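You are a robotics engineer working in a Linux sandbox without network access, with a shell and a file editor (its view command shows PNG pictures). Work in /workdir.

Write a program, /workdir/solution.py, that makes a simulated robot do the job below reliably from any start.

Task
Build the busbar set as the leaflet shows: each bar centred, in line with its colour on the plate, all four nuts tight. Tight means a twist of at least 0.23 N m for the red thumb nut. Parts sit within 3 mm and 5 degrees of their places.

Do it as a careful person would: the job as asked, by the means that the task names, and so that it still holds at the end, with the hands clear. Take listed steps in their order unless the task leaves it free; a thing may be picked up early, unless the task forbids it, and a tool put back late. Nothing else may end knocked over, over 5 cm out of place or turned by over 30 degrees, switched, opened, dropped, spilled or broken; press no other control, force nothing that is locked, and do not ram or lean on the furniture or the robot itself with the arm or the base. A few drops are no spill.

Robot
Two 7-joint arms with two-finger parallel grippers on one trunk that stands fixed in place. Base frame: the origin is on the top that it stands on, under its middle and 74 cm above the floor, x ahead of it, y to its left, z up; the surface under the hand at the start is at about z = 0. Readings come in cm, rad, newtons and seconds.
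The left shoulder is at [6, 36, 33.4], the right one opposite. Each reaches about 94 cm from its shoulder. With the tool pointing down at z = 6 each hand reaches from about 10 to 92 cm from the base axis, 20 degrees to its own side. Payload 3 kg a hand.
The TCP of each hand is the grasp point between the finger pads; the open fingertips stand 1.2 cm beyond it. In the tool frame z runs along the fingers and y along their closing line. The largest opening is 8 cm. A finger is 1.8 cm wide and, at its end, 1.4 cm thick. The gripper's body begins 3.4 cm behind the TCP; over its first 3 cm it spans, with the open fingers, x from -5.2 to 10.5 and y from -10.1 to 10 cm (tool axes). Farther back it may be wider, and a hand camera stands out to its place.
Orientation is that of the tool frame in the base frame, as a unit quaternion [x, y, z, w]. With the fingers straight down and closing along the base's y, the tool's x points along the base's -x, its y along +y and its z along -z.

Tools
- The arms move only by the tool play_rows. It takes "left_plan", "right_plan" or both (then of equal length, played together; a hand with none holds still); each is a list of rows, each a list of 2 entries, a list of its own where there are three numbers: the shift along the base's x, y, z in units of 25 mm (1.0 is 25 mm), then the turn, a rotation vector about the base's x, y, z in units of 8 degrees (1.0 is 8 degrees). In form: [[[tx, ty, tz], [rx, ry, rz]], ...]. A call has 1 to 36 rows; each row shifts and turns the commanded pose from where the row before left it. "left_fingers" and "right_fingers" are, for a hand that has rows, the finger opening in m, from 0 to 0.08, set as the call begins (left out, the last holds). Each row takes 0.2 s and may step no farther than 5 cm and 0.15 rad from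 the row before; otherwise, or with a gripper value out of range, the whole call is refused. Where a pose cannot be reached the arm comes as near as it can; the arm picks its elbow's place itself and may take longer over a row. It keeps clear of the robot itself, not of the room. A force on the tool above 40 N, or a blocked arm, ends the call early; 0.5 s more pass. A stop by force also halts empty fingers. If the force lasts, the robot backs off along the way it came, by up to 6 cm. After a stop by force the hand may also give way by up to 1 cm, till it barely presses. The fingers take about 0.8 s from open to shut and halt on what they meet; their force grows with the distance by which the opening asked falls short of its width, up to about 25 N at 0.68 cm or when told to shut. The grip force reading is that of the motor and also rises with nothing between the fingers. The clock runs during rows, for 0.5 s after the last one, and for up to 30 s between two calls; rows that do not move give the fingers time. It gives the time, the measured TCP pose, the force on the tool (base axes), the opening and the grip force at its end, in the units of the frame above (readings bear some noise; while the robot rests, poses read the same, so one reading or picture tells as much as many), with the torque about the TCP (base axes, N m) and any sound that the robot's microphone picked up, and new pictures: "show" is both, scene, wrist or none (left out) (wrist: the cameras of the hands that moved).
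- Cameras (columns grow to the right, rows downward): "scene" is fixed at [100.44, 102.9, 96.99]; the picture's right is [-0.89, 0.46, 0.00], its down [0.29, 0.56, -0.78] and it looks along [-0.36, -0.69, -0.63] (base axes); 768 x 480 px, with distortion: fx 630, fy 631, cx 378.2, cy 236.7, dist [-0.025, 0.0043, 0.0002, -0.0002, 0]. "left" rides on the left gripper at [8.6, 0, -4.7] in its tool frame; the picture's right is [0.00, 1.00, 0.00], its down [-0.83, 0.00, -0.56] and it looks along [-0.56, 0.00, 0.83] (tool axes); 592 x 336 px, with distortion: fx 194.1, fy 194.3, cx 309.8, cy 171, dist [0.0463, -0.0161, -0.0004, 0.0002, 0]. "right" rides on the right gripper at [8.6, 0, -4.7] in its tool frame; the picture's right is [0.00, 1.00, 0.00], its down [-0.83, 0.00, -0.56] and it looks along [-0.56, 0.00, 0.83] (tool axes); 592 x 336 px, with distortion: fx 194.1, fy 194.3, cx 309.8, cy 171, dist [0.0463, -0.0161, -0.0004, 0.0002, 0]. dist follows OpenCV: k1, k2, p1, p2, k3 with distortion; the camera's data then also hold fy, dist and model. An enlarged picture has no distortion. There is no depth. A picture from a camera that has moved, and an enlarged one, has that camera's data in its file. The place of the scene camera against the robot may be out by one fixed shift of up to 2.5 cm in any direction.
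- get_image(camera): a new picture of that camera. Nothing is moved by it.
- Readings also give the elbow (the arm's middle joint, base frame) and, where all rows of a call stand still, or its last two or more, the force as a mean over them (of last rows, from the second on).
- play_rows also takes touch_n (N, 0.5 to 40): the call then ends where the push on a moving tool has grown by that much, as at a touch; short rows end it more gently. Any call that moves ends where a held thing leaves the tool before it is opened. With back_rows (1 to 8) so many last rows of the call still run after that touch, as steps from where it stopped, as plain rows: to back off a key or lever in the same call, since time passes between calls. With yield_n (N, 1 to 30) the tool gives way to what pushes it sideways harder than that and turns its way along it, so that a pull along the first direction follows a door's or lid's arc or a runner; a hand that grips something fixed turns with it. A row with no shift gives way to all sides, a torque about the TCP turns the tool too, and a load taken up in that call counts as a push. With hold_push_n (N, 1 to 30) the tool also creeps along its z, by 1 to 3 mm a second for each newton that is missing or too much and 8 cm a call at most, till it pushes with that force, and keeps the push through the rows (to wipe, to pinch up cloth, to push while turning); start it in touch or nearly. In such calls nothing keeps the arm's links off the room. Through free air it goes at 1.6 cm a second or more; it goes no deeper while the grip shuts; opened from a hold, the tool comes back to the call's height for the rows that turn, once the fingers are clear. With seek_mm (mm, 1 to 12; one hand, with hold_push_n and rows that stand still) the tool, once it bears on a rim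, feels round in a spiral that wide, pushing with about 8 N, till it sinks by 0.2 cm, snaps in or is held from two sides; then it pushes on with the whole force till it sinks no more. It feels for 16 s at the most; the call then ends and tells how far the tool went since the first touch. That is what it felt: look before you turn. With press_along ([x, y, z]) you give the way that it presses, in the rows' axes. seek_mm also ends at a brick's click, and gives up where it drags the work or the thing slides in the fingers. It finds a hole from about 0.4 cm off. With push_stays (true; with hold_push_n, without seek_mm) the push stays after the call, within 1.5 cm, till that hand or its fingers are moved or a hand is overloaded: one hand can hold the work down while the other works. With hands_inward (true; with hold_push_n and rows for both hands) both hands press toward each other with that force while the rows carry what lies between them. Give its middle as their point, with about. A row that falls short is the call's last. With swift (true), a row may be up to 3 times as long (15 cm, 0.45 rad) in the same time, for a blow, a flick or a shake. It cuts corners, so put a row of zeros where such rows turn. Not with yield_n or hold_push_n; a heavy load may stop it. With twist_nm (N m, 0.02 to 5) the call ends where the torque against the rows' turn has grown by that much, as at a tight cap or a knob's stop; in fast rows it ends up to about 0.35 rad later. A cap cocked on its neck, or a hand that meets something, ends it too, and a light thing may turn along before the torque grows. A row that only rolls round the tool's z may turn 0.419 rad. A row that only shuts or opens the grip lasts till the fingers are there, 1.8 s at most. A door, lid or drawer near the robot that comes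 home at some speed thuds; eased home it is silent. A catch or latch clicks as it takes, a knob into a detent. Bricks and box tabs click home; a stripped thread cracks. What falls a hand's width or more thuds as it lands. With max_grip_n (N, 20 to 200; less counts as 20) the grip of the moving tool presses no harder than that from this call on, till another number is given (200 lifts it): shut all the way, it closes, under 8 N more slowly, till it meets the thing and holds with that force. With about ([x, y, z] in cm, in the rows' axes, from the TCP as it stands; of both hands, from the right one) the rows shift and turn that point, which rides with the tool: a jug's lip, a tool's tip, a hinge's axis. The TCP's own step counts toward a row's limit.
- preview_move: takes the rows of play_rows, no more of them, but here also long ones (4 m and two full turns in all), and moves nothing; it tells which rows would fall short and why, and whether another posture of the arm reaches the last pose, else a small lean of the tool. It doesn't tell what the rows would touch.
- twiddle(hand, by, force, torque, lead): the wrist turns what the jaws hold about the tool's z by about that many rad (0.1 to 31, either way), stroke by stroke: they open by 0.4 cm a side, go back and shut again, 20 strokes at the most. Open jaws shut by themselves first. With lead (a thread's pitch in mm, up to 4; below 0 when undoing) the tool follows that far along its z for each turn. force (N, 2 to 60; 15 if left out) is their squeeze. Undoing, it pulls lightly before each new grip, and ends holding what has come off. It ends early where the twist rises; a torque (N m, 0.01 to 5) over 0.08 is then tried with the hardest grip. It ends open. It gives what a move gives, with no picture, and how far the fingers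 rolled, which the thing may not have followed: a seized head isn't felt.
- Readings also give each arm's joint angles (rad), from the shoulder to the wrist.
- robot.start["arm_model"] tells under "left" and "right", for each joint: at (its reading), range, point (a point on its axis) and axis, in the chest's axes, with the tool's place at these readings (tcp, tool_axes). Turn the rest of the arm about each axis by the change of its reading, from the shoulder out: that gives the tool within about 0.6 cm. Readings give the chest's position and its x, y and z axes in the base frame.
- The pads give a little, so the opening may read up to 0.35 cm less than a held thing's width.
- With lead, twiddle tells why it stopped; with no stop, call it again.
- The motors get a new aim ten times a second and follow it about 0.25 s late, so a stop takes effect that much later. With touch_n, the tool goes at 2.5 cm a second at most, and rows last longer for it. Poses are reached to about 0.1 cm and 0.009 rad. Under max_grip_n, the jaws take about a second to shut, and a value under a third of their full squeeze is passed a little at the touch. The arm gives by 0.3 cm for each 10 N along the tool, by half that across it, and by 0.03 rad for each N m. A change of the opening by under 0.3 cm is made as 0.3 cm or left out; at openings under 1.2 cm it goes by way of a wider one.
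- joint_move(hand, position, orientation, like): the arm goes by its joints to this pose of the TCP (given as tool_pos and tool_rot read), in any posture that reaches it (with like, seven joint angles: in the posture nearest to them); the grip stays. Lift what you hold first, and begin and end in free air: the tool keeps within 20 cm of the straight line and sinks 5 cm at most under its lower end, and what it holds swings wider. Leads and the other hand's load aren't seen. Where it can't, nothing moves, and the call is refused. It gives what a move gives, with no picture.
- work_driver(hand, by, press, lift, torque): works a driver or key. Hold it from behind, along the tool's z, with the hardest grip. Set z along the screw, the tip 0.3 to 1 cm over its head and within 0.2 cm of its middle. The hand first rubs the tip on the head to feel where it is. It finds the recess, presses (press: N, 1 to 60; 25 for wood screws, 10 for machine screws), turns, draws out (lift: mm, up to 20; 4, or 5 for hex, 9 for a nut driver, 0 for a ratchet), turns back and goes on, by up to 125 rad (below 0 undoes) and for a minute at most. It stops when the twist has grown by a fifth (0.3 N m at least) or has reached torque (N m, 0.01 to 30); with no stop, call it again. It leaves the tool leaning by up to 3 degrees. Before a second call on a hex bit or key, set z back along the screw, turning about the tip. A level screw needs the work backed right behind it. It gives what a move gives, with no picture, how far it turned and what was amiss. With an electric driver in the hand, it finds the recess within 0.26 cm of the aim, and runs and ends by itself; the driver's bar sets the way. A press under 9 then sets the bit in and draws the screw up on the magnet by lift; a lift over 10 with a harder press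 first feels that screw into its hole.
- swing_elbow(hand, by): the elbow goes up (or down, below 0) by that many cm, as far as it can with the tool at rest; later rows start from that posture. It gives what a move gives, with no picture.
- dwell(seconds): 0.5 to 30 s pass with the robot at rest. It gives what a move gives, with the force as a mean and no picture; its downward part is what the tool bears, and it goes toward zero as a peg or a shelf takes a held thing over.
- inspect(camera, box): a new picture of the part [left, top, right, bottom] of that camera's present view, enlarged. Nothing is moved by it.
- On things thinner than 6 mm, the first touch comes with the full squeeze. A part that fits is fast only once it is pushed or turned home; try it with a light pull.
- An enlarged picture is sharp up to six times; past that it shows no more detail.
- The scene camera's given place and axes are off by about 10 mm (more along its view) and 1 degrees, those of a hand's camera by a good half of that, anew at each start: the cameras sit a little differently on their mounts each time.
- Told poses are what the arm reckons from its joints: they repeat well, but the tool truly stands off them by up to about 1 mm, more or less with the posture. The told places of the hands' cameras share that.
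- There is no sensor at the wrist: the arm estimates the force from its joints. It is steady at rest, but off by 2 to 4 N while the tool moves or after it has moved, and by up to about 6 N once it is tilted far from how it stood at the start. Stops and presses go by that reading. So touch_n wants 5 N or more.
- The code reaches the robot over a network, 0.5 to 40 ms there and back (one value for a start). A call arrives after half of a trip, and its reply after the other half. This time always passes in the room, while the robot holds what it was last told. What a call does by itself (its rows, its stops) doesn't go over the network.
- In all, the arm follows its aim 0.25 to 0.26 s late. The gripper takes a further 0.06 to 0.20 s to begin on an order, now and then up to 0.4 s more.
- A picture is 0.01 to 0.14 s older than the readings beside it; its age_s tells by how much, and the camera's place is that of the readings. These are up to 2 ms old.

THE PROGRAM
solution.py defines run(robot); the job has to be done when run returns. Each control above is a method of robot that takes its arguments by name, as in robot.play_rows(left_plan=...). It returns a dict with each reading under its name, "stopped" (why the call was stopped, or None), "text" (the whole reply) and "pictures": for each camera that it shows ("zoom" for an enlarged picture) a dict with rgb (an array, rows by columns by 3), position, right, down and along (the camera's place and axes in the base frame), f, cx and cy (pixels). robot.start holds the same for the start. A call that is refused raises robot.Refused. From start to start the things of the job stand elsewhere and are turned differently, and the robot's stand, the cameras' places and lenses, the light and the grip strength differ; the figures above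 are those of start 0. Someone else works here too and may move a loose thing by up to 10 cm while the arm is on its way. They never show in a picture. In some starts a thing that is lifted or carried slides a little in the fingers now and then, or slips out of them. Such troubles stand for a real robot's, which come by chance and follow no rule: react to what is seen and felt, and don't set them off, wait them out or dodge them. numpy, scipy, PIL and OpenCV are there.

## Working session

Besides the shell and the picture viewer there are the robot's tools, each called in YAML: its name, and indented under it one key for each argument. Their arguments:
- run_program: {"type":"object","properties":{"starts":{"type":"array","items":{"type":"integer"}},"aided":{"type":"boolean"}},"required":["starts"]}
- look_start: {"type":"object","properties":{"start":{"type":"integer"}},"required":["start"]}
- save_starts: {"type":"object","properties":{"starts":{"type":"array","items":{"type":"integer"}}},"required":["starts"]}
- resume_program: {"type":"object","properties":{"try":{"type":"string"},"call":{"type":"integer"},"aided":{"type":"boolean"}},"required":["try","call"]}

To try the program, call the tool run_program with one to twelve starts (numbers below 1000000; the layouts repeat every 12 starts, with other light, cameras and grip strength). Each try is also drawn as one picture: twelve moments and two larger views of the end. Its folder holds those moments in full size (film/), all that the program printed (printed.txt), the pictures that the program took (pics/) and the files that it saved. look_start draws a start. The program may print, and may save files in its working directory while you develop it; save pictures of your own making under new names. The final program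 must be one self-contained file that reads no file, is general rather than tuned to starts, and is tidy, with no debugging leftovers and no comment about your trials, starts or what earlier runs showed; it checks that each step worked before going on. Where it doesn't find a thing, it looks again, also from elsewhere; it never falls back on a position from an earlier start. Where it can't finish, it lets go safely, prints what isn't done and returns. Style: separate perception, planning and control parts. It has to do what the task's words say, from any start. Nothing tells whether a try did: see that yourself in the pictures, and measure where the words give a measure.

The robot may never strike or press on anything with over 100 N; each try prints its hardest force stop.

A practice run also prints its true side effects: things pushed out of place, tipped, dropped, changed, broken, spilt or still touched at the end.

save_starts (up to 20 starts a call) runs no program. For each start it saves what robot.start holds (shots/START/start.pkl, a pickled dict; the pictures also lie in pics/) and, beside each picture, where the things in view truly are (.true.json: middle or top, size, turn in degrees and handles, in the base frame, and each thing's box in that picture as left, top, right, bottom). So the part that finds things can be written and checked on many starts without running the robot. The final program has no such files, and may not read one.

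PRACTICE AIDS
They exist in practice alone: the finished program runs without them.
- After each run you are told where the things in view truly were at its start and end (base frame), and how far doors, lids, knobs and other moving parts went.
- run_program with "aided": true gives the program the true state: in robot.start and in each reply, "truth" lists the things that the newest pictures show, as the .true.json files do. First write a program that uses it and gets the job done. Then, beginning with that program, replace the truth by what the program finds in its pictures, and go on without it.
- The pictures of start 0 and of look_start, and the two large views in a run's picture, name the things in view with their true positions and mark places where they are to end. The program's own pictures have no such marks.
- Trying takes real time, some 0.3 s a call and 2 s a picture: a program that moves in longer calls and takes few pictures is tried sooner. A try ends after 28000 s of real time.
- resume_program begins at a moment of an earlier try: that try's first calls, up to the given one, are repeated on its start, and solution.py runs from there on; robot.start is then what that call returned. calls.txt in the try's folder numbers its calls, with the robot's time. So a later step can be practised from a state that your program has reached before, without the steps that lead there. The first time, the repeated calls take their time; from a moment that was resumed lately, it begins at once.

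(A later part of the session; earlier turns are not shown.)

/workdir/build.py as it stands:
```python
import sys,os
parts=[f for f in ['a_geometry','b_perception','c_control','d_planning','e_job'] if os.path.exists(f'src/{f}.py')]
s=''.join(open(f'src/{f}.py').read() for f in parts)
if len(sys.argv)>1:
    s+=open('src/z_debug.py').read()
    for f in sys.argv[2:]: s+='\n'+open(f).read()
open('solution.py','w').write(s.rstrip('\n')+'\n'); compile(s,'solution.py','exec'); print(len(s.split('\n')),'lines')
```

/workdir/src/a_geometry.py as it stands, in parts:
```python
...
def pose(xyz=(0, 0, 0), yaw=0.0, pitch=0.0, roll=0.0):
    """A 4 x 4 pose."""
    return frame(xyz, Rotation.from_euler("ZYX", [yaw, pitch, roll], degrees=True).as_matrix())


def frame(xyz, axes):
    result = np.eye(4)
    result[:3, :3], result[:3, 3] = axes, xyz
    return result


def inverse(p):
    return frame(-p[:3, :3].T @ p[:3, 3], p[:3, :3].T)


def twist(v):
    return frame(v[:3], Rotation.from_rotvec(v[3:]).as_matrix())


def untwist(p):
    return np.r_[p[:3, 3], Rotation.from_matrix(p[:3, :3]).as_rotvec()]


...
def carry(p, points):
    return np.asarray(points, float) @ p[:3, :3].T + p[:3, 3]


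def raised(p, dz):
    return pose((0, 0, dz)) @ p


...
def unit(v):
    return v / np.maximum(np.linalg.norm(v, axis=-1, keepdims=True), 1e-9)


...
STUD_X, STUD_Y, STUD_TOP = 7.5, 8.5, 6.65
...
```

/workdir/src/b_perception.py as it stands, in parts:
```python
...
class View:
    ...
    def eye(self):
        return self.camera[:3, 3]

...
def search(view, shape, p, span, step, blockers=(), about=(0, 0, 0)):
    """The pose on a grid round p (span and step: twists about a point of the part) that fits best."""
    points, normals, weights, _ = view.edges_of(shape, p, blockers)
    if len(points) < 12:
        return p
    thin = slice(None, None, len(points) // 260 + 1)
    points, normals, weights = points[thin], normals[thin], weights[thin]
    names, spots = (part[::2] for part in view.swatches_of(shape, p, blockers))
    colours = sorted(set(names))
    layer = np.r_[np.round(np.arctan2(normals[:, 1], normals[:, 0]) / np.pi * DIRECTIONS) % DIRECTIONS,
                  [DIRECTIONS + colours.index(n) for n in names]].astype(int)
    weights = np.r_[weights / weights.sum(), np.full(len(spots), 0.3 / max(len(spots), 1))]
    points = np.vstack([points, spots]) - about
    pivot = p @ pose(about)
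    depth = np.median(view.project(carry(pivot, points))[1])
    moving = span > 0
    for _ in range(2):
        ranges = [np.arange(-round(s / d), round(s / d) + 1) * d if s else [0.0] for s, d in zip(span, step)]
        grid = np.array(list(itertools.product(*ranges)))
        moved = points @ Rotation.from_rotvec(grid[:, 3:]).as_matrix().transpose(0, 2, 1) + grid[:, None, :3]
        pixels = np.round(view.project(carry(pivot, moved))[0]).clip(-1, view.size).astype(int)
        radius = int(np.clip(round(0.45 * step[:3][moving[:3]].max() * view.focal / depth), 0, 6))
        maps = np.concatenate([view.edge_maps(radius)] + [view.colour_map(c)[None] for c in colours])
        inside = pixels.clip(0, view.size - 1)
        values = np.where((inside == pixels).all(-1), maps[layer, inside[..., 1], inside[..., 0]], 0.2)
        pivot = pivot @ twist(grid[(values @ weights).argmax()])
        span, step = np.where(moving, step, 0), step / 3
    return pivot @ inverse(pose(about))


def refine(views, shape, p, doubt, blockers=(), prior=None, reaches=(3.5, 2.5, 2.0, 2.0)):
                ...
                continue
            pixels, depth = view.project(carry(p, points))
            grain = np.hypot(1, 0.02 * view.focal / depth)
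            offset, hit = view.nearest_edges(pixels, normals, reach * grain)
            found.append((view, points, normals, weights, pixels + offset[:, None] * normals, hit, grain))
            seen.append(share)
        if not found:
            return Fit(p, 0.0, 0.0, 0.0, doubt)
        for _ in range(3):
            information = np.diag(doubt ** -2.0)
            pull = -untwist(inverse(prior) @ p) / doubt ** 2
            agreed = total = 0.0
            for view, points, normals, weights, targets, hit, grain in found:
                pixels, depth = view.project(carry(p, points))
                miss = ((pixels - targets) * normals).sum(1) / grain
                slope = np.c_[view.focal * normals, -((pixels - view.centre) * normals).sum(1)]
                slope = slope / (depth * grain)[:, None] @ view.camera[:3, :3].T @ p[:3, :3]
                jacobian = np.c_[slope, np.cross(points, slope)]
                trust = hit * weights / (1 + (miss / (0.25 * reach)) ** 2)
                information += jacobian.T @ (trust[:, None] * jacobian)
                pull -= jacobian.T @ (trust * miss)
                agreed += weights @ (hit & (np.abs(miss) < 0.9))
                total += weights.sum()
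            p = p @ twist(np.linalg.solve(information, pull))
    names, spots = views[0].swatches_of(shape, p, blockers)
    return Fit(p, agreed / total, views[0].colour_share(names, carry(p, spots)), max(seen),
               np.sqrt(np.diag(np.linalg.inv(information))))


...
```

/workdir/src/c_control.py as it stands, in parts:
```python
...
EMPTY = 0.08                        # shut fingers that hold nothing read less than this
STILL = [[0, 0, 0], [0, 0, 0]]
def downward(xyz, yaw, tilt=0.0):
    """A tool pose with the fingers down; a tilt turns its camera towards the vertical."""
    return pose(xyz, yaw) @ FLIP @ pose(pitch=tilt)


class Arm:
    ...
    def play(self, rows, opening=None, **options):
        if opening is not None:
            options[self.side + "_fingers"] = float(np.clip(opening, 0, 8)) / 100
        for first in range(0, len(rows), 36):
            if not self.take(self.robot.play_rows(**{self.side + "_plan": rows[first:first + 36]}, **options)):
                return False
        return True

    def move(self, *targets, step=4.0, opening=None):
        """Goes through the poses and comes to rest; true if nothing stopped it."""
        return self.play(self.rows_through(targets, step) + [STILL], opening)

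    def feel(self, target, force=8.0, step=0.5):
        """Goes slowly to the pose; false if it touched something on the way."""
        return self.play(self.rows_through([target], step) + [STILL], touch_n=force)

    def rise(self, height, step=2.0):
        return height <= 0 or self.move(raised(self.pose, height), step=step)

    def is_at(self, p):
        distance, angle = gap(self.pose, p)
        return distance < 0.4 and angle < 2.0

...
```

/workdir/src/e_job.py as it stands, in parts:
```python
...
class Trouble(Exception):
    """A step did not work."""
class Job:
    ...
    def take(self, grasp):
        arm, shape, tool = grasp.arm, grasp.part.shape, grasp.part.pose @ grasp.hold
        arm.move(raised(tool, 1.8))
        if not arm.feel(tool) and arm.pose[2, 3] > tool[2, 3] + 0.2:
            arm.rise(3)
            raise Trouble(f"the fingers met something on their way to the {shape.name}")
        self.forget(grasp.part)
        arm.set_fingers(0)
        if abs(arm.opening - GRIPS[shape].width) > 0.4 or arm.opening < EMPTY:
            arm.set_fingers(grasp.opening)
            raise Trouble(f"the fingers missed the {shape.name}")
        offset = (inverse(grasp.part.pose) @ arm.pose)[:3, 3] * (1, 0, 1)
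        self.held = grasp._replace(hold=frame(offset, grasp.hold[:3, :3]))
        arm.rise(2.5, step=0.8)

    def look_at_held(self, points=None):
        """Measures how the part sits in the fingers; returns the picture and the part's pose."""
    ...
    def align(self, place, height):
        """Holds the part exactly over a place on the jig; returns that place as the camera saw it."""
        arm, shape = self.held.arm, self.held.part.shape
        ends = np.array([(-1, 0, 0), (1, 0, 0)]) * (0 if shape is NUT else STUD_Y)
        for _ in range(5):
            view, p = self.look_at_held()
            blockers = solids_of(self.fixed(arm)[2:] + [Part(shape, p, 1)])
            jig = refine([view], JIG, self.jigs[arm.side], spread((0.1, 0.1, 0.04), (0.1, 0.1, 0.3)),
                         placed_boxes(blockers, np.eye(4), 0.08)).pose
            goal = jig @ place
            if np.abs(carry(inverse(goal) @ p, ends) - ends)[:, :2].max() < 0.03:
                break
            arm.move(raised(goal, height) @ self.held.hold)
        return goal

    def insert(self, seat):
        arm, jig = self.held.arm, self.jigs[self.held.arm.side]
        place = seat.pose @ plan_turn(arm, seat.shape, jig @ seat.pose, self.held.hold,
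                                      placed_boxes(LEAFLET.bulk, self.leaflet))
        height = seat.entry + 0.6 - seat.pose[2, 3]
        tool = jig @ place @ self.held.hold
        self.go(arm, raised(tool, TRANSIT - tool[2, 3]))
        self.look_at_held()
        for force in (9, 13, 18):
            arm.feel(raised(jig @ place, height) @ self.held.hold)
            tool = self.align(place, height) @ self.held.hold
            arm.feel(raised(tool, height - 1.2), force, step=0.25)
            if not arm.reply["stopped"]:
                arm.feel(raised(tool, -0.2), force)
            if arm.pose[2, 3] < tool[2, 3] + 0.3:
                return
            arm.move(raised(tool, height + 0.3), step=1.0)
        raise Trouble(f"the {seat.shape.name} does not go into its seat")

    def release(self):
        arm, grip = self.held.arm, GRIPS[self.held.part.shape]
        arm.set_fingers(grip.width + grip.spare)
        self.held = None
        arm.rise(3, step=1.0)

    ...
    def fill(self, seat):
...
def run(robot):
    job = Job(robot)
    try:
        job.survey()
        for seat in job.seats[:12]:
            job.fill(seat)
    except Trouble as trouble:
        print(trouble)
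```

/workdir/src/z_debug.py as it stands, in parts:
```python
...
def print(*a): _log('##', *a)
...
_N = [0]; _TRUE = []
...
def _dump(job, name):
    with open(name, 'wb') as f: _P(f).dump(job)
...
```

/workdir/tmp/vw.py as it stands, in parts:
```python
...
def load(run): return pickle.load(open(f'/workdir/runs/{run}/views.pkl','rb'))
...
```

```bash
cd /workdir && d=$(ls -td runs/* | head -1); echo $d; cat $d/log.txt | sed 's/  */ /g'
```

```text
runs/011_start0
 #0 t113.3 l (44.91,-5.34,11.28|-169.90,-0.12,0.10) w2.77 F[ 0.2 -0.8 -2.2] M[0.1 0.04 0.17] 
 #0 t113.3 r (45.01,-48.02,30.03|45.03,0.15,-0.06) w8.00 F[-0.4 0.5 -0.4] M[ 0.1 -0.13 -0.01] 
EXP (0, 0, 0)
 #1 t114.3 l (44.91,-5.33,11.28|-169.90,-0.12,0.10) w2.77 F[ 0.2 -0.7 -2.2] M[0.1 0.03 0.18] 
 #2 t121.1 l (44.84,-5.35,4.03|-170.24,-0.33,-0.14) w2.77 F[-1.5 -2.1 -0.9] M[ 0.3 -0.21 0.19] STOP stopped in row 3 : it sank and bears again, or is held from two sides ['the left tool went since the first touch: [-0.08, 0.05, -5.02]']
 #3 t123.5 l (44.83,-5.34,11.25|-170.13,-0.33,-0.14) w2.77 F[-1.2 -1. -1.5] M[ 0.15 -0.09 0.08] 
EXP (0.08, 0, 0)
 #4 t124.4 l (44.99,-5.37,11.28|-170.13,-0.17,0.68) w2.77 F[-2.1 -1.2 -1.7] M[ 0.18 -0.19 0.08] 
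 #5 t132.0 l (44.88,-5.35,4.00|-169.90,-0.00,0.00) w2.79 F[-1.9 -1.1 -1.2] M[ 0.24 -0.08 0.05] STOP stopped in row 3 : it sank and bears again, or is held from two sides ['the left tool went since the first touch: [-0.13, 0.02, -6.63]']
 #6 t134.4 l (44.83,-5.34,11.27|-169.90,-0.00,0.00) w2.77 F[-1.7 -0.6 -3.1] M[ 0.08 -0.08 0.01] 
EXP (0, 0.08, 0.4)
 #7 t135.3 l (44.98,-5.41,11.22|-170.37,-0.00,0.00) w2.77 F[-2.1 -1.3 -2.1] M[ 0.17 -0.15 0.04] 
 #8 t142.8 l (44.73,-5.37,3.97|-170.25,-0.48,0.19) w2.79 F[-1.2 0.2 1. ] M[-0.01 0.09 0.12] STOP stopped in row 3 : it sank and bears again, or is held from two sides ['the left tool went since the first touch: [-0.21, 0.07, -6.61]']
 #9 t145.1 l (44.70,-5.32,11.30|-170.13,-0.36,0.20) w2.77 F[-1.5 -0.6 -2. ] M[ 0.03 -0.09 0.13] 
EXP (-0.1, -0.1, 0)
 #10 t146.1 l (44.86,-5.32,11.24|-170.13,-0.36,0.20) w2.77 F[-0.4 -0.6 -2.2] M[-0.03 0. 0.13] 
 #11 t149.3 l (44.86,-5.36,7.41|-170.24,-0.36,0.20) w0.00 F[-0.3 -1. 1.1] M[ 0.17 -0.04 0.1 ] STOP stopped in row 3 : the held thing left the tool 
 #12 t167.6 l (44.58,-5.16,5.13|-168.29,-0.02,0.23) w0.00 F[ 2.4 -1. 7.3] M[ 0.33 -0.03 0.11] ['the left tool went since the first touch: [-0.27, 0.29, 0.0]']
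 #13 t169.7 l (44.42,-5.16,11.01|-168.41,-0.25,0.20) w0.00 F[-1.4 -1.5 0.8] M[ 0.25 -0.07 0.12] 
EXP (0.2, 0.1, 0)
 #14 t170.7 l (45.11,-5.36,11.24|-169.90,-0.25,0.21) w0.00 F[-2.8 -0.3 0.8] M[ 0.17 -0.16 0.08] 
 #15 t191.4 l (45.15,-5.32,5.12|-169.67,-0.11,-0.01) w0.00 F[0.3 3.5 9.5] M[ 0.15 -0.17 0.21] ['the left tool went since the first touch: [0.04, 0.15, 0.0]']
 #16 t208.2 l (44.77,-5.16,5.13|-168.52,-0.03,0.34) w0.00 F[ 3.3 -3.3 6.8] M[ 0.2 -0.05 0.05] ['the left tool went since the first touch: [-0.39, 0.16, 0.01]']
 #17 t210.3 l (44.45,-5.04,10.98|-167.71,-0.24,0.09) w0.00 F[-0.4 -0.8 -0.3] M[0.12 0. 0.01] 
EXP (0, 0, -0.8)
 #18 t211.3 l (44.97,-5.35,11.27|-168.86,-0.34,-0.03) w0.00 F[-0.8 -0.8 0.7] M[ 0.11 -0.16 0.03] 
 #19 t232.0 l (45.13,-4.85,5.11|-167.95,0.00,0.00) w0.00 F[-3.3 0.8 9.2] M[-0.04 -0.03 0.08] ['the left tool went since the first touch: [0.13, 0.47, 0.0]']
 #20 t248.8 l (45.02,-4.67,5.11|-168.41,0.08,0.35) w0.00 F[-0.9 -2. 9.7] M[ 0.12 -0.14 0.07] ['the left tool went since the first touch: [-0.11, 0.19, 0.0]']
 #21 t250.9 l (44.86,-4.41,10.98|-168.41,-0.24,0.09) w0.00 F[-1.5 -0.7 0. ] M[ 0.12 -0.04 0.11] 
```

```bash
cd /workdir && python3 - <<'E'
s=open('src/c_control.py').read()
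s=s.replace('''    def is_at(''','''    def lower(self, level, force=7.0, step=0.3):
        """Goes straight down to this height; false if it touched something on the way."""
        return self.feel(raised(self.pose, level - self.pose[2, 3]), force, step)

    def seek(self):
        """Presses lightly and feels round till the held part sinks."""
        self.play([STILL] * 3, hold_push_n=8, seek_mm=2)

    def is_at(''')
open('src/c_control.py','w').write(s)
s=open('src/e_job.py').read()
s=s.replace('''        arm.move(raised(tool, 1.8))
        if not arm.feel(tool) and arm.pose[2, 3] > tool[2, 3] + 0.2:''','''        arm.move(raised(tool, arm.pose[2, 3] - tool[2, 3]))
        arm.lower(tool[2, 3], step=0.5)
        if arm.pose[2, 3] > tool[2, 3] + 0.2:''')
s=s.replace('''        for _ in range(5):
            view, p = self.look_at_held()''','''        for _ in range(2):
            view, p = self.look_at_held()''').replace("[:, :2].max() < 0.03","[:, :2].max() < 0.06")
a=s.index('        for force in (9, 13, 18):'); b=s.index('    def release(')
s=s[:a]+'''        for _ in range(3):
            arm.feel(raised(jig @ place, height) @ self.held.hold)
            goal = self.align(place, height)
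            level = (goal @ self.held.hold)[2, 3]
            arm.lower(level - 0.1)
            for _ in range(2):
                if arm.pose[2, 3] > level + 0.25 and arm.opening > EMPTY:
                    arm.seek()
            if arm.opening < EMPTY:
                return
            if arm.pose[2, 3] < level + 0.25:
                along = (inverse(goal) @ self.look_at_held()[1])[0, 3]
                if seat.entry < STUD_TOP and abs(along) > 0.08:
                    arm.move(pose(0.1 * Z - along * goal[:3, 0]) @ arm.pose)
                return
            arm.rise(level + height + 0.3 - arm.pose[2, 3], step=1.0)
        raise Trouble(f"the {seat.shape.name} does not go into its seat")

'''+s[b:]
s=s.replace('''            job.fill(seat)
''','''            job.fill(seat)
        _dump(job, f"state{_N[0]}.pkl")
''')
open('src/e_job.py','w').write(s)
E
python3 build.py debug
```

```text
1262 lines
```

run_program:
  starts: [0,2,6]
  aided: true

```text
start 0: the program ran to its end; ended at 87 s after 44 calls; force stops 0; side effects: none; picture: runs/012_start0/film.png
truly, at the start (base frame, cm): brown support middle [66.0, 6.5, 1.3], turned -172.0 degrees; grey clamp middle [36.9, 29.3, 1.0], turned -170.0 degrees; brown support middle [60.3, 7.3, 1.3], turned -173.0 degrees; grey clamp middle [27.7, 34.9, 1.0], turned 180.0 degrees; red busbar middle [61.7, -29.3, 1.8], turned 107.0 degrees; yellow busbar middle [69.7, -26.8, 1.8], turned 107.0 degrees; blue busbar middle [57.7, -30.6, 1.8], turned 107.0 degrees; black busbar middle [65.7, -28.1, 1.8], turned 107.0 degrees; phase barrier middle [53.7, -31.8, 3.1], turned 107.0 degrees; phase barrier middle [49.7, -33.1, 3.1], turned 107.0 degrees; phase barrier middle [45.7, -34.3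, 3.1], turned 107.0 degrees; clear shroud middle [50.9, 35.0, 1.2], turned 87.0 degrees; red thumb nut middle [66.2, -6.5, 0.8], turned 95.0 degrees; red thumb nut middle [60.6, -5.4, 0.8], turned 100.0 degrees; red thumb nut middle [63.3, 19.8, 0.8], turned 95.0 degrees; red thumb nut middle [55.2, 20.4, 0.8], turned 100.0 degrees
truly, at the end (base frame, cm): brown support middle [44.8, -5.3, 2.6], turned 100.0 degrees; grey clamp middle [36.9, 29.3, 1.0], turned -170.0 degrees; brown support middle [60.3, 7.3, 1.3], turned -173.0 degrees; grey clamp middle [27.7, 34.9, 1.0], turned 180.0 degrees; red busbar middle [61.7, -29.3, 1.8], turned 107.0 degrees; yellow busbar middle [69.7, -26.8, 1.8], turned 107.0 degrees; blue busbar middle [57.7, -30.6, 1.8], turned 107.0 degrees; black busbar middle [65.7, -28.1, 1.8], turned 107.0 degrees; phase barrier middle [53.7, -31.8, 3.1], turned 107.0 degrees; phase barrier middle [49.7, -33.1, 3.1], turned 107.0 degrees; phase barrier middle [45.7, -34.3, 3.1], turned 107.0 degrees; clear shroud middle [50.9, 35.0, 1.2], turned 87.0 degrees; red thumb nut middle [66.2, -6.5, 0.8], turned 95.0 degrees; red thumb nut middle [60.6, -5.4, 0.8], turned 100.0 degrees; red thumb nut middle [63.3, 19.8, 0.8], turned 95.0 degrees; red thumb nut middle [55.2, 20.4, 0.8], turned 100.0 degrees
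## the support has slipped out of the fingers
 real 85

start 2: the program ran to its end; ended at 300 s after 183 calls; force stops 0; side effects: bb leaflet is still touched; picture: runs/012_start2/film.png
truly, at the start (base frame, cm): brown support middle [65.7, -10.2, 1.3], turned 176.0 degrees; grey clamp middle [48.6, 22.0, 1.0], turned 175.0 degrees; brown support middle [60.4, -10.4, 1.3], turned 172.0 degrees; grey clamp middle [40.7, 26.0, 1.0], turned -169.0 degrees; red busbar middle [38.3, -42.7, 1.8], turned 111.0 degrees; yellow busbar middle [46.2, -39.8, 1.8], turned 111.0 degrees; blue busbar middle [34.4, -44.2, 1.8], turned 111.0 degrees; black busbar middle [42.2, -41.2, 1.8], turned 111.0 degrees; phase barrier middle [30.4, -45.7, 3.1], turned 111.0 degrees; phase barrier middle [26.5, -47.1, 3.1], turned 111.0 degrees; phase barrier middle [22.6, -48.6, 3.1], turned 111.0 degrees; clear shroud middle [62.2, 18.1, 1.2], turned 72.0 degrees; red thumb nut middle [65.9, -25.0, 0.8], turned 76.0 degrees; red thumb nut middle [58.0, -26.4, 0.8], turned 86.0 degrees; red thumb nut middle [67.9, 2.5, 0.8], turned 82.0 degrees; red thumb nut middle [61.7, 1.8, 0.8], turned 76.0 degrees
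truly, at the end (base frame, cm): brown support middle [44.3, -16.9, 2.6], turned 82.0 degrees; grey clamp middle [48.6, 22.0, 1.0], turned 175.0 degrees; brown support middle [46.6, 0.0, 2.6], turned -98.0 degrees; grey clamp middle [40.7, 26.0, 1.0], turned -169.0 degrees; red busbar middle [40.4, -7.7, 4.1], turned 82.0 degrees; yellow busbar middle [43.8, -8.1, 4.1], turned 82.0 degrees; blue busbar middle [47.2, -8.6, 4.1], turned 82.0 degrees; black busbar middle [50.5, -9.1, 4.1], turned 82.0 degrees; phase barrier middle [42.1, -8.1, 4.0], turned 82.0 degrees; phase barrier middle [26.5, -47.1, 3.1], turned 111.0 degrees; phase barrier middle [22.6, -48.6, 3.1], turned 111.0 degrees; clear shroud middle [62.2, 18.1, 1.2], turned 72.0 degrees; red thumb nut middle [65.9, -25.0, 0.8], turned 76.0 degrees; red thumb nut middle [58.0, -26.4, 0.8], turned 86.0 degrees; red thumb nut middle [67.9, 2.5, 0.8], turned 82.0 degrees; red thumb nut middle [61.7, 1.8, 0.8], turned 76.0 degrees
^^^^^^^^^
  File "solution.py", line 1255, in _main
    def _main(robot): _orun(robot)
                      ~~~~~^^^^^^^
  File "solution.py", line 1168, in run
    job.fill(seat)
    ~~~~~~~~^^^^^^
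  File "solution.py", line 1247, in w
    r = o(self, *a, **k)
  File "solution.py", line 1157, in fill
    self.insert(seat)
    ~~~~~~~~~~~^^^^^^
  File "solution.py", line 1247, in w
    r = o(self, *a, **k)
  File "solution.py", line 1105, in insert
    arm, jig = self.held.arm, self.jigs[self.held.arm.side]
               ^^^^^^^^^^^^^
AttributeError: 'NoneType' object has no attribute 'arm'

## the hand did not get over the barrier
## the hand did not get over the barrier
 real 294

start 6: the program ran to its end; ended at 82 s after 42 calls; force stops 0; side effects: none; picture: runs/012_start6/film.png
truly, at the start (base frame, cm): brown support middle [66.4, 0.0, 1.3], turned -176.0 degrees; grey clamp middle [45.0, 31.0, 1.0], turned -179.0 degrees; brown support middle [60.7, -0.9, 1.3], turned 176.0 degrees; grey clamp middle [40.0, 26.7, 1.0], turned -177.0 degrees; red busbar middle [46.6, -39.7, 1.8], turned 82.0 degrees; yellow busbar middle [54.9, -40.8, 1.8], turned 82.0 degrees; blue busbar middle [42.5, -39.2, 1.8], turned 82.0 degrees; black busbar middle [50.8, -40.3, 1.8], turned 82.0 degrees; phase barrier middle [38.3, -38.6, 3.1], turned 82.0 degrees; phase barrier middle [34.1, -38.1, 3.1], turned 82.0 degrees; phase barrier middle [30.0, -37.5, 3.1], turned 82.0 degrees; clear shroud middle [59.1, 29.7, 1.2], turned 79.0 degrees; red thumb nut middle [56.2, -22.8, 0.8], turned 65.0 degrees; red thumb nut middle [62.0, -20.3, 0.8], turned 69.0 degrees; red thumb nut middle [67.2, 13.1, 0.8], turned 97.0 degrees; red thumb nut middle [62.3, 12.2, 0.8], turned 101.0 degrees
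truly, at the end (base frame, cm): brown support middle [66.4, -0.2, 1.3], turned -177.0 degrees; grey clamp middle [45.0, 31.0, 1.0], turned -179.0 degrees; brown support middle [60.7, -0.9, 1.3], turned 176.0 degrees; grey clamp middle [40.0, 26.7, 1.0], turned -177.0 degrees; red busbar middle [46.6, -39.7, 1.8], turned 82.0 degrees; yellow busbar middle [54.9, -40.8, 1.8], turned 82.0 degrees; blue busbar middle [42.5, -39.2, 1.8], turned 82.0 degrees; black busbar middle [50.8, -40.3, 1.8], turned 82.0 degrees; phase barrier middle [38.3, -38.6, 3.1], turned 82.0 degrees; phase barrier middle [34.1, -38.1, 3.1], turned 82.0 degrees; phase barrier middle [30.0, -37.5, 3.1], turned 82.0 degrees; clear shroud middle [59.1, 29.7, 1.2], turned 79.0 degrees; red thumb nut middle [56.2, -22.8, 0.8], turned 65.0 degrees; red thumb nut middle [62.0, -20.3, 0.8], turned 69.0 degrees; red thumb nut middle [67.2, 13.1, 0.8], turned 97.0 degrees; red thumb nut middle [62.3, 12.2, 0.8], turned 101.0 degrees
## the support has slipped out of the fingers
 real 77
```

```bash
cd /workdir; for d in runs/012*; do echo $d; grep -E "^##|STOP|Error" $d/log.txt | sed 's/  */ /g; s/F\[.*STOP stopped in row//' | cut -c1-170; done
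```

```text
runs/012_start0
 #44 t86.8 l (44.85,-5.33,14.48|-170.24,0.21,0.25) w0.00  4 : the held thing left the tool 
## the support has slipped out of the fingers
runs/012_start2
## right support: 0.7 mm and 0.2 degrees from its place 0.9722222222222222 1.0
## left support: 0.9 mm and 0.1 degrees from its place 0.9388888888888889 1.0
## red bar: 1.5 mm and 0.3 degrees from its place 0.9767441860465116 1.0
## yellow bar: 1.2 mm and 0.3 degrees from its place 0.9593023255813954 1.0
## blue bar: 0.2 mm and 0.2 degrees from its place 0.9651162790697675 1.0
## black bar: 0.3 mm and 0.3 degrees from its place 0.9767441860465116 0.9995977282524109
 #149 t245.9 r (26.49,-46.62,16.21|-70.15,8.31,0.05) w1.57  3 : the arm was blocked (upper arm on something outside) ['right hand out of reach, approached as far as the a
## the hand did not get over the barrier
## barrier 1: 1.3 mm and 0.2 degrees from its place 1.0 1.0
 #172 t291.3 r (22.83,-48.48,16.08|-69.13,13.06,0.34) w7.96  27 : the arm was blocked (upper arm on something outside) ['the right upper arm leant on something, up to 50 
 #174 t292.3 r (22.97,-48.29,16.03|-69.26,13.42,0.64) w1.58  2 : the arm was blocked (upper arm on something outside) ['right hand out of reach, approached as far as the 
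## the hand did not get over the barrier
 #177 t295.2 r (22.56,-48.56,15.95|-69.39,13.61,0.08) w1.61  3 : the arm was blocked (upper arm on something outside) ['right hand out of reach, approached as far as the 
## the hand did not get over the barrier
 #178 t296.2 r (22.56,-48.44,15.91|-69.51,14.13,0.41) w8.00  1 : the arm was blocked (upper arm on something outside) ['the right upper arm leant on something, up to 24 N
 #180 t297.5 r (22.55,-48.23,15.93|-69.47,14.48,0.73) w1.59  1 : the arm was blocked (upper arm on something outside) ['the right upper arm leant on something, up to 36 N
## the hand did not get over the barrier
 #181 t298.5 r (22.57,-48.06,15.90|-69.40,14.95,0.99) w7.99  1 : the arm was blocked (upper arm on something outside) ['the right upper arm leant on something, up to 32 N
 #183 t299.6 r (22.56,-47.84,15.85|-69.34,15.36,1.40) w1.61  2 : the arm was blocked (upper arm on something outside) ['right hand out of reach, approached as far as the 
## the hand did not get over the barrier
AttributeError: 'NoneType' object has no attribute 'arm'
runs/012_start6
 #42 t82.1 l (66.27,-0.10,16.11|-86.60,-0.17,0.32) w0.00  5 : the held thing left the tool 
## the support has slipped out of the fingers
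```

```bash
cd /workdir && for s in 0 6; do sed -n '/> take/,$p' runs/012_start$s/log.txt | cut -c1-200| grep -v "fit "; done; grep -B14 -A3 -m1 "#149" runs/012_start2/log.txt | grep -v "fit "| cut -c1-520; grep "#172" runs/012_start2/log.txt
```

```text
  > take call 37 real 73 left (66.03,6.45,-0.04|-82.10,-0.02,-0.02) hold[0.   0.   2.75] open4.10 room0.64
    #38 t76.0 l (66.07,6.48,7.23|-82.13,0.01,-0.16) w4.10 F[-0.5 -0.2  1.9] M[ 0.07 -0.05  0.2 ]  
    #39 t78.8 l (66.00,6.52,2.71|-82.13,0.01,-0.16) w4.10 F[-0.8 -0.2  2.5] M[ 0.05 -0.09  0.26]  
    #40 t79.9 l (66.00,6.52,2.71|-82.13,0.01,-0.16) w2.77 F[-0.9  0.4  2.3] M[-0.1  -0.11  0.26]  
        TRUTH brown support (66.0, 6.5, 3.8) -172.0 0
    #41 t81.5 l (66.03,6.51,5.21|-82.13,0.01,-0.16) w2.77 F[-0.8 -0.5 -2.5] M[ 0.11 -0.03  0.11]  
  > insert call 41 real 78 right support
        TRUTH brown support (44.9, -5.4, 14.6) 100.0 0
    #42 t85.6 l (44.92,-5.37,16.00|-169.90,-0.00,0.00) w2.77 F[-0.2 -0.5 -1.2] M[ 0.1  -0.18  0.14]  
  > look_at_held call 42 real 83
    view 17 left f185 noise 0.8 look_at_held
      hold (-0.05,-0.02,2.75|-0.03,-0.18,0.02)
        TRUTH brown support (44.8, -5.3, 2.6) 100.0 0
    #44 t86.8 l (44.85,-5.33,14.48|-170.24,0.21,0.25) w0.00 F[-0.8 -0.7  0.9] M[ 0.13 -0.27  0.1 ] STOP stopped in row 4 : the held thing left the tool 
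  > align call 44 real 85  
  > look_at_held call 44 real 85
## the support has slipped out of the fingers
  > take call 37 real 71 left (66.43,0.01,-0.02|-85.73,-0.03,-0.00) hold[0.   0.   2.75] open4.10 room0.64
    #38 t75.7 l (66.45,0.04,7.23|-85.54,0.01,-0.16) w4.11 F[-1.   0.8 -0.1] M[-0.14 -0.26  0.05]  
    #39 t78.2 l (66.44,0.00,2.71|-85.54,0.01,-0.16) w4.11 F[-1.3  0.8  0.9] M[-0.33 -0.2   0.09]  
        TRUTH brown support (66.5, 0.0, 1.3) -176.0 0
    #40 t79.3 l (66.44,-0.01,2.72|-85.54,0.01,-0.16) w2.79 F[-1.2  0.4  1.4] M[-0.2  -0.2   0.07]  
        TRUTH brown support (66.4, 0.0, 3.8) -176.0 0
    #41 t80.9 l (66.42,0.00,5.14|-85.54,0.01,-0.16) w2.79 F[-1.3 -1.1 -2.3] M[-0.09 -0.19  0.03]  
  > insert call 41 real 75 right support
        TRUTH brown support (66.4, -0.1, 1.3) -177.0 0
    #42 t82.1 l (66.27,-0.10,16.11|-86.60,-0.17,0.32) w0.00 F[-0.2  1.1 -1.4] M[-0.22 -0.11 -0.11] STOP stopped in row 5 : the held thing left the tool 
  > look_at_held call 42 real 77
## the support has slipped out of the fingers
    #144 t235.8 r (50.56,-9.16,7.92|82.13,-0.30,0.35) w1.48 F[1.5 0.3 0. ] M[ 0.18  0.22 -0.07]  
  > confirm call 144 real 233  black bar
    #145 t237.9 r (50.61,-9.18,16.01|82.37,13.98,-0.28) w8.00 F[0.3 2.1 0.5] M[-0.19  0.04 -0.09]  
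    view 53 right f185 noise 2.0 confirm
## black bar: 0.3 mm and 0.3 degrees from its place 0.9767441860465116 0.9995977282524109
===== fill call 146 real 235 barrier 1
  > approach call 146 real 235 right (26.47,-47.12,0.79|-69.54,0.00,-0.00) hold[0.   0.   4.65] open1.60 room0.83
    #147 t243.8 r (26.42,-47.07,15.92|-69.54,13.84,0.19) w8.00 F[1.6 0.7 0.5] M[0.01 0.11 0.08]  
    view 54 right f185 noise 0.9 approach
    #149 t245.9 r (26.49,-46.62,16.21|-70.15,8.31,0.05) w1.57 F[1.8 0.4 0.3] M[-0.05  0.33 -0.06] STOP stopped in row 3 : the arm was blocked (upper arm on something outside) ['right hand out of reach, approached as far as the arm can: row 3 (row 3: joint 2, 4 at its end (1 is at the shoulder); short by 0.2 cm and 0.07 rad)', 'the right upper arm leant on something, up to 44 N', 'hardest press of base, trunk or arm so far: 35 N', 'stops so far: 1']
## the hand did not get over the barrier
  > approach call 149 real 240 right (30.40,-45.67,0.81|110.42,0.00,-0.00) hold[0.   0.   4.65] open1.60 room0.78
    #150 t252.9 r (33.46,-45.66,15.99|110.42,13.90,-0.14) w8.00 F[1.1 0.5 0.2] M[ 0.06  0.13 -0.11]  ["right hand out of reach, approached as far as the arm can: row 32 (row 32: the arm would meet the robot's body; short by 1.5 cm and 0.0 rad)", 'the right upper arm leant on something, up to 32 N', 'hardest press of base, trunk or arm so far: 35 N', 'stops so far: 1']
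    #172 t291.3 r (22.83,-48.48,16.08|-69.13,13.06,0.34) w7.96 F[0.4 0.5 1.2] M[-0.01  0.11 -0.01] STOP stopped in row 27 : the arm was blocked (upper arm on something outside) ['the right upper arm leant on something, up to 50 N', 'hardest press of base, trunk or arm so far: 35 N', 'stops so far: 2']
```

View /workdir/runs/012_start2/film.png

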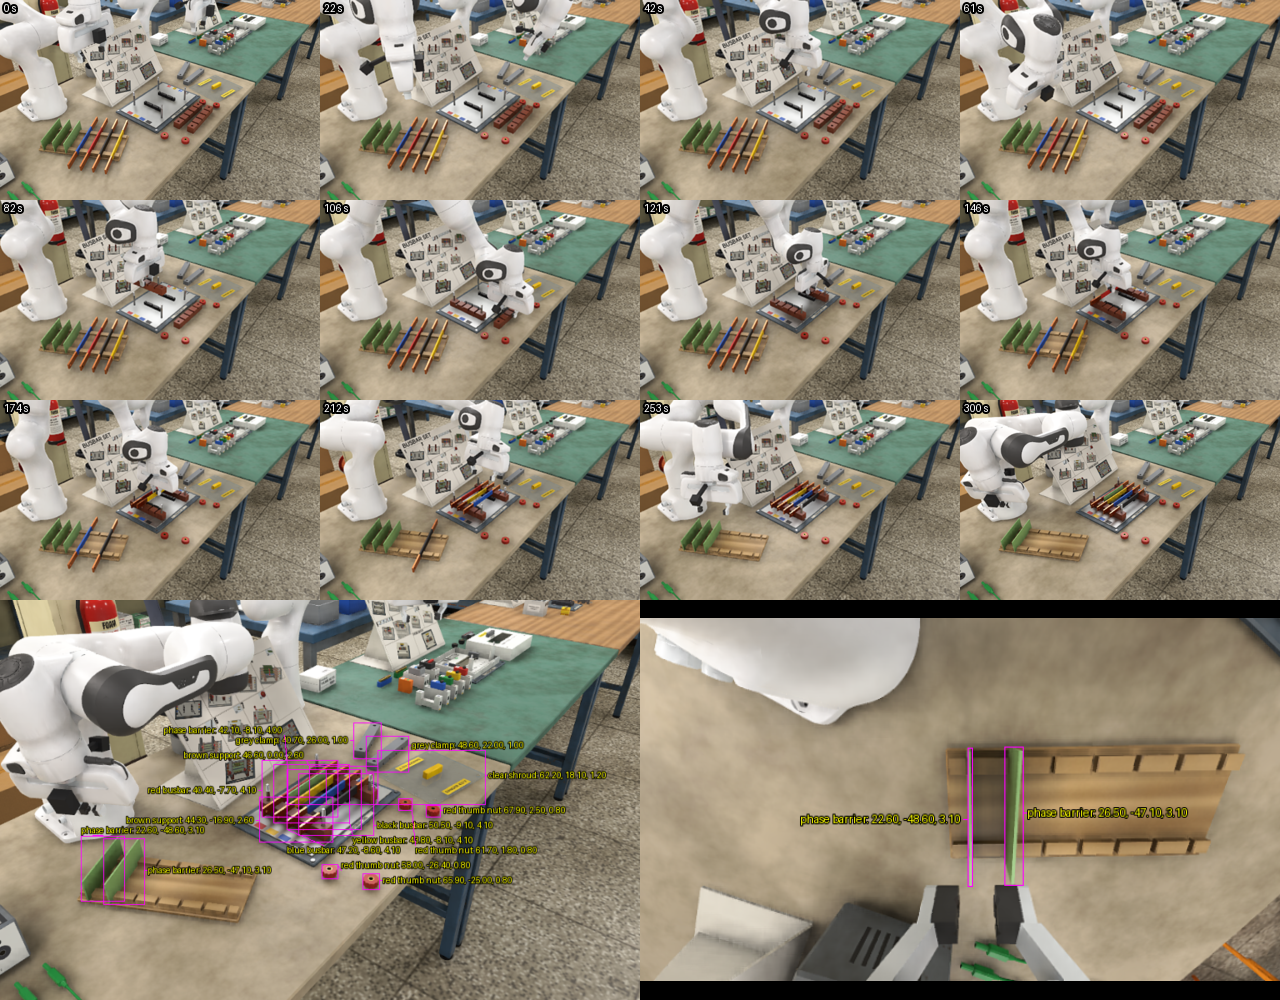

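```bash
cd /workdir
cat > tmp/ik.py <<'E'
import sys,re,json; sys.path.insert(0,'/workdir/tmp')
from vw import *
S=pickle.load(open('/workdir/shots/0/start.pkl','rb'))
M=S['arm_model']['right']
if __name__=='__main__':
    print(M); print(S['pictures']['right'].keys(), [k for k in S])
    for s in (1,2,13): 
        S2=pickle.load(open(f'/workdir/shots/{s}/start.pkl','rb')); print(S2['chest position'],S2['arm_model']['right']['joints'][0] if 'joints' in M else '')
E
python3 tmp/ik.py
```

```text
{'at': [0.12043, -0.09966, 0.1103, 2.21325, 0.01274, 1.02713, 0.22462], 'range': [[-2.86234, 2.86234], [-1.72788, 1.72788], [-2.86234, 2.86234], [0.10472, 3.03687], [-2.86234, 2.86234], [-0.57596, 3.12414], [-3.64774, 2.07694]], 'point': [[6.0, -36.0, 0.0], [6.0, -36.0, 0.0], [2.88, -36.38, 31.45], [10.87, -34.5, 32.26], [47.06, -26.16, 19.47], [47.06, -26.16, 19.47], [55.64, -24.2, 8.78]], 'axis': [[0.0, 0.0, 1.0], [-0.1202, 0.9928, 0.0], [-0.0988, -0.012, 0.995], [-0.2282, 0.9736, -0.011], [0.8347, 0.1898, -0.517], [-0.2218, 0.9751, 0.0], [0.0004, 0.0001, -1.0]], 'slides': [False, False, False, False, False, False, False], 'tcp': [55.65, -24.2, -1.22], 'tool_axes': [[-1.0, 0.001, -0.0004], [0.001, 1.0, 0.0001], [0.0004, 0.0001, -1.0]]}
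dict_keys(['position', 'right', 'down', 'along', 'f', 'cx', 'cy', 'fy', 'dist', 'model', 'age_s', 'rgb']) ['stopped', 'text', 'time', 'left_tool_pos', 'left_tool_rot', 'left_wrist_force', 'left_wrist_torque', 'left_grip_width', 'left_finger_force', 'left_joint angles', 'left_elbow', 'right_tool_pos', 'right_tool_rot', 'right_wrist_force', 'right_wrist_torque', 'right_grip_width', 'right_finger_force', 'right_joint angles', 'right_elbow', 'chest position', 'chest axes', 'pictures', 'arm_model']
[0.02, 0.0, 33.41] 
[-0.0, 0.01, 33.4] 
[0.01, 0.01, 33.4] 
```

```bash
cd /workdir && cat >> tmp/ik.py <<'E'
from scipy.optimize import minimize
R_=np.array(M['range']); 
def fk(q):
    T=np.eye(4); pts=[]
    for k in range(7):
        p=np.array(M['point'][k])+[0,0,33.4]; pts.append(carry(T,p))
        T=T@pose(p)@twist(np.r_[0,0,0,unit(np.array(M['axis'][k]))*(q[k]-M['at'][k])])@pose(-p)
    return T@frame(np.array(M['tcp'])+[0,0,33.4],Rotation.from_matrix(np.array(M['tool_axes']).T).as_matrix()),np.array(pts)
SHO=np.array([6,-36,33.4])
def postures(T):
    """closed form: sweep q7; returns rows (phi, wrist distance, elbow xyz)"""
    out=[]; z=T[:3,2]; o=T[:3,3]-21.04*z
    for phi in np.arange(0,360,3):
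        e=T[:3,0]*np.cos(np.radians(phi))+T[:3,1]*np.sin(np.radians(phi)); W=o-8.8*e; a6=np.cross(z,e)
        out.append((phi,np.linalg.norm(W-SHO)))
    return np.array(out)
def ik(T,q0,margin=0.04):
    f=lambda q: np.r_[untwist(inverse(T)@fk(q)[0])*[1,1,1,30,30,30]*10,0.02*(fk(q)[1][2][2]-70)]
    r=least_squares(f,np.clip(q0,R_[:,0]+margin+.001,R_[:,1]-margin-.001),bounds=(R_[:,0]+margin,R_[:,1]-margin),max_nfev=80)
    return r.x,np.abs(r.fun[:6]).max()/10,fk(r.x)[1]
E
cat > tmp/ik2.py <<'E'
from ik import *
T,pts=fk(M['at']); print('wrist',pts[5]-T[:3,3])
for q4 in (3.037,3.0,2.95,2.9):
    q=np.array(M['at']); q[3]=q4; print(q4,np.linalg.norm(fk(q)[1][5]-SHO))
for s,(x,y,yaw) in {2:(22.6,-48.6,111),10:(25.3,-34.1,66),9:(28.2,-36.9,63),6:(30,-37.5,82)}.items():
  for yw in (yaw,yaw-180):
    for tilt in (0,15,30):
      o=[]
      for place in (0,4):
        T=pose((x,y,.8),yw)@downward((place,0,4.7),0,tilt)
        best=[]
        for sg in (1,-1):
            q,e,pts=ik(T,[sg*.6,.3,-sg*.8,2.9,sg*.3,0,np.radians(-yw)])
            best.append(f"e{e:.1f} el{pts[3].round()} q4 {q[3]:.2f}")
        o.append(f"pl{place} d{postures(T)[:,1].min():.1f} "+' '.join(dict.fromkeys(best)))
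      print(s,yw,tilt,' | '.join(o))
E
cd tmp && time python3 ik2.py
```

```text
wrist [-8.59 -1.96 20.69]
3.037 21.25431720787347
3.0 22.462667156466846
2.95 24.093999345004658
2.9 25.720452175000673
2 111 0 pl0 d13.9 e1.6 el[ 20. -30.  62.] q4 3.00 e0.0 el[ 17. -43.  63.] q4 2.97 | pl4 d11.1 e2.8 el[ 19. -49.  60.] q4 3.00 e0.0 el[ 15. -43.  64.] q4 3.00
2 111 15 pl0 d12.1 e2.2 el[ 18. -14.  55.] q4 3.00 e0.0 el[ 12. -43.  65.] q4 2.99 | pl4 d10.2 e2.5 el[ 16. -17.  57.] q4 3.00 e0.0 el[ 17. -35.  64.] q4 3.00
2 111 30 pl0 d12.2 e5.6 el[ 25. -31.  59.] q4 3.00 e0.0 el[ 19. -26.  61.] q4 3.00 | pl4 d10.3 e0.9 el[ 9. -9. 52.] q4 3.00 e0.5 el[ 16. -19.  59.] q4 3.00
2 -69 0 pl0 d13.9 e0.0 el[ 15. -45.  63.] q4 2.98 e0.0 el[ 18. -42.  63.] q4 2.98 | pl4 d17.0 e0.2 el[ 21. -25.  60.] q4 3.00 e0.2 el[ -4. -52.  60.] q4 3.00
2 -69 15 pl0 d17.9 e0.2 el[ 22. -10.  44.] q4 3.00 | pl4 d21.5 e0.0 el[ 15. -38.  65.] q4 3.00
2 -69 30 pl0 d23.2 e0.0 el[ 14. -41.  65.] q4 2.96 e0.0 el[ 13. -43.  65.] q4 2.97 | pl4 d26.9 e0.0 el[ 16. -42.  64.] q4 2.85 e0.0 el[ 13. -45.  64.] q4 2.86
10 66 0 pl0 d12.6 e0.0 el[ 18. -34.  64.] q4 3.00 e0.0 el[ 18. -36.  64.] q4 3.00 | pl4 d14.6 e0.0 el[ 20. -35.  63.] q4 2.94 e0.0 el[ 19. -30.  63.] q4 2.92
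10 66 15 pl0 d15.2 e1.5 el[-9. -8. 41.] q4 3.00 e1.5 el[ 12. -62.  52.] q4 3.00 | pl4 d17.8 e0.2 el[ 14. -63.  49.] q4 3.00
10 66 30 pl0 d19.2 e0.0 el[ 16. -49.  62.] q4 3.00 | pl4 d22.3 e0.0 el[ 14. -31.  65.] q4 2.98 e0.0 el[ 15. -34.  65.] q4 2.97
10 -114 0 pl0 d12.6 e0.0 el[ 18. -34.  64.] q4 3.00 | pl4 d11.3 e0.0 el[ 17. -35.  64.] q4 3.00 e7.5 el[ 20. -42.  62.] q4 3.00
10 -114 15 pl0 d11.7 e0.0 el[ 16. -41.  64.] q4 3.00 e6.1 el[ 19. -53.  58.] q4 3.00 | pl4 d11.0 e0.0 el[ 14. -46.  63.] q4 3.00 e4.7 el[ 10. -57.  58.] q4 3.00
10 -114 30 pl0 d12.0 e0.0 el[ 12. -54.  60.] q4 3.00 e3.2 el[  7. -62.  53.] q4 3.00 | pl4 d11.9 e0.0 el[  7. -59.  56.] q4 2.93 e2.7 el[ -6. -62.  50.] q4 3.00
9 63 0 pl0 d15.1 e0.0 el[ 20. -40.  63.] q4 2.92 e0.0 el[ 20. -34.  63.] q4 2.88 | pl4 d16.8 e0.3 el[  8. -18.  60.] q4 3.00 e0.2 el[ 12. -54.  60.] q4 3.00
9 63 15 pl0 d17.4 e0.3 el[-5. -6. 42.] q4 3.00 e0.3 el[  8. -62.  54.] q4 3.00 | pl4 d19.8 e0.0 el[ 15. -41.  64.] q4 3.00
9 63 30 pl0 d21.1 e0.0 el[ 15. -34.  65.] q4 2.99 e0.0 el[ 15. -37.  65.] q4 2.98 | pl4 d23.9 e0.0 el[ 15. -30.  64.] q4 2.93 e0.0 el[ 17. -36.  64.] q4 2.91
9 -117 0 pl0 d15.1 e0.0 el[ 20. -39.  63.] q4 2.87 e4.8 el[ 19. -37.  63.] q4 3.00 | pl4 d13.9 e0.0 el[ 18. -41.  63.] q4 2.98 e5.7 el[ 18. -43.  63.] q4 3.00
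9 -117 15 pl0 d14.2 e0.0 el[ 15. -41.  64.] q4 3.00 e4.8 el[ 15. -53.  60.] q4 3.00 | pl4 d13.6 e0.0 el[ 13. -48.  63.] q4 3.00 e3.9 el[  8. -56.  59.] q4 3.00
9 -117 30 pl0 d14.5 e0.0 el[ 10. -55.  60.] q4 3.00 e2.3 el[  4. -62.  54.] q4 3.00 | pl4 d14.6 e0.0 el[  6. -61.  55.] q4 2.83 e1.7 el[-18. -57.  41.] q4 3.00
6 82 0 pl0 d16.7 e0.3 el[ 11. -19.  61.] q4 3.00 e0.3 el[  9. -54.  61.] q4 3.00 | pl4 d17.3 e0.0 el[  8. -18.  61.] q4 3.00 e0.0 el[ 12. -52.  61.] q4 3.00
6 82 15 pl0 d17.7 e0.0 el[-1. -8. 48.] q4 3.00 e0.0 el[ 10. -55.  60.] q4 3.00 | pl4 d18.9 e0.0 el[  5. -15.  58.] q4 3.00 e0.0 el[ 15. -40.  65.] q4 3.00
6 82 30 pl0 d19.9 e0.0 el[  3. -10.  53.] q4 3.00 e0.0 el[ 15. -36.  65.] q4 2.97 | pl4 d21.8 e0.0 el[  5. -15.  58.] q4 3.00 e0.0 el[ 16. -36.  64.] q4 2.93
6 -98 0 pl0 d16.7 e0.3 el[ 11. -19.  61.] q4 3.00 e3.2 el[ 17. -42.  64.] q4 3.00 | pl4 d16.7 e0.3 el[ 14. -20.  60.] q4 3.00 e2.4 el[ 15. -45.  64.] q4 3.00
6 -98 15 pl0 d17.0 e0.3 el[ 14. -24.  63.] q4 3.00 e1.5 el[ 10. -55.  60.] q4 3.00 | pl4 d17.7 e0.0 el[ 16. -21.  61.] q4 3.00 e0.5 el[  2. -57.  58.] q4 3.00
6 -98 30 pl0 d18.6 e0.0 el[ 15. -36.  65.] q4 2.99 e0.0 el[ -4. -62.  50.] q4 3.00 | pl4 d20.0 e0.0 el[ 15. -38.  65.] q4 2.97 e0.0 el[ -4. -60.  54.] q4 3.00
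real	0m20.806s
user	0m20.946s
sys	0m0.036s
```

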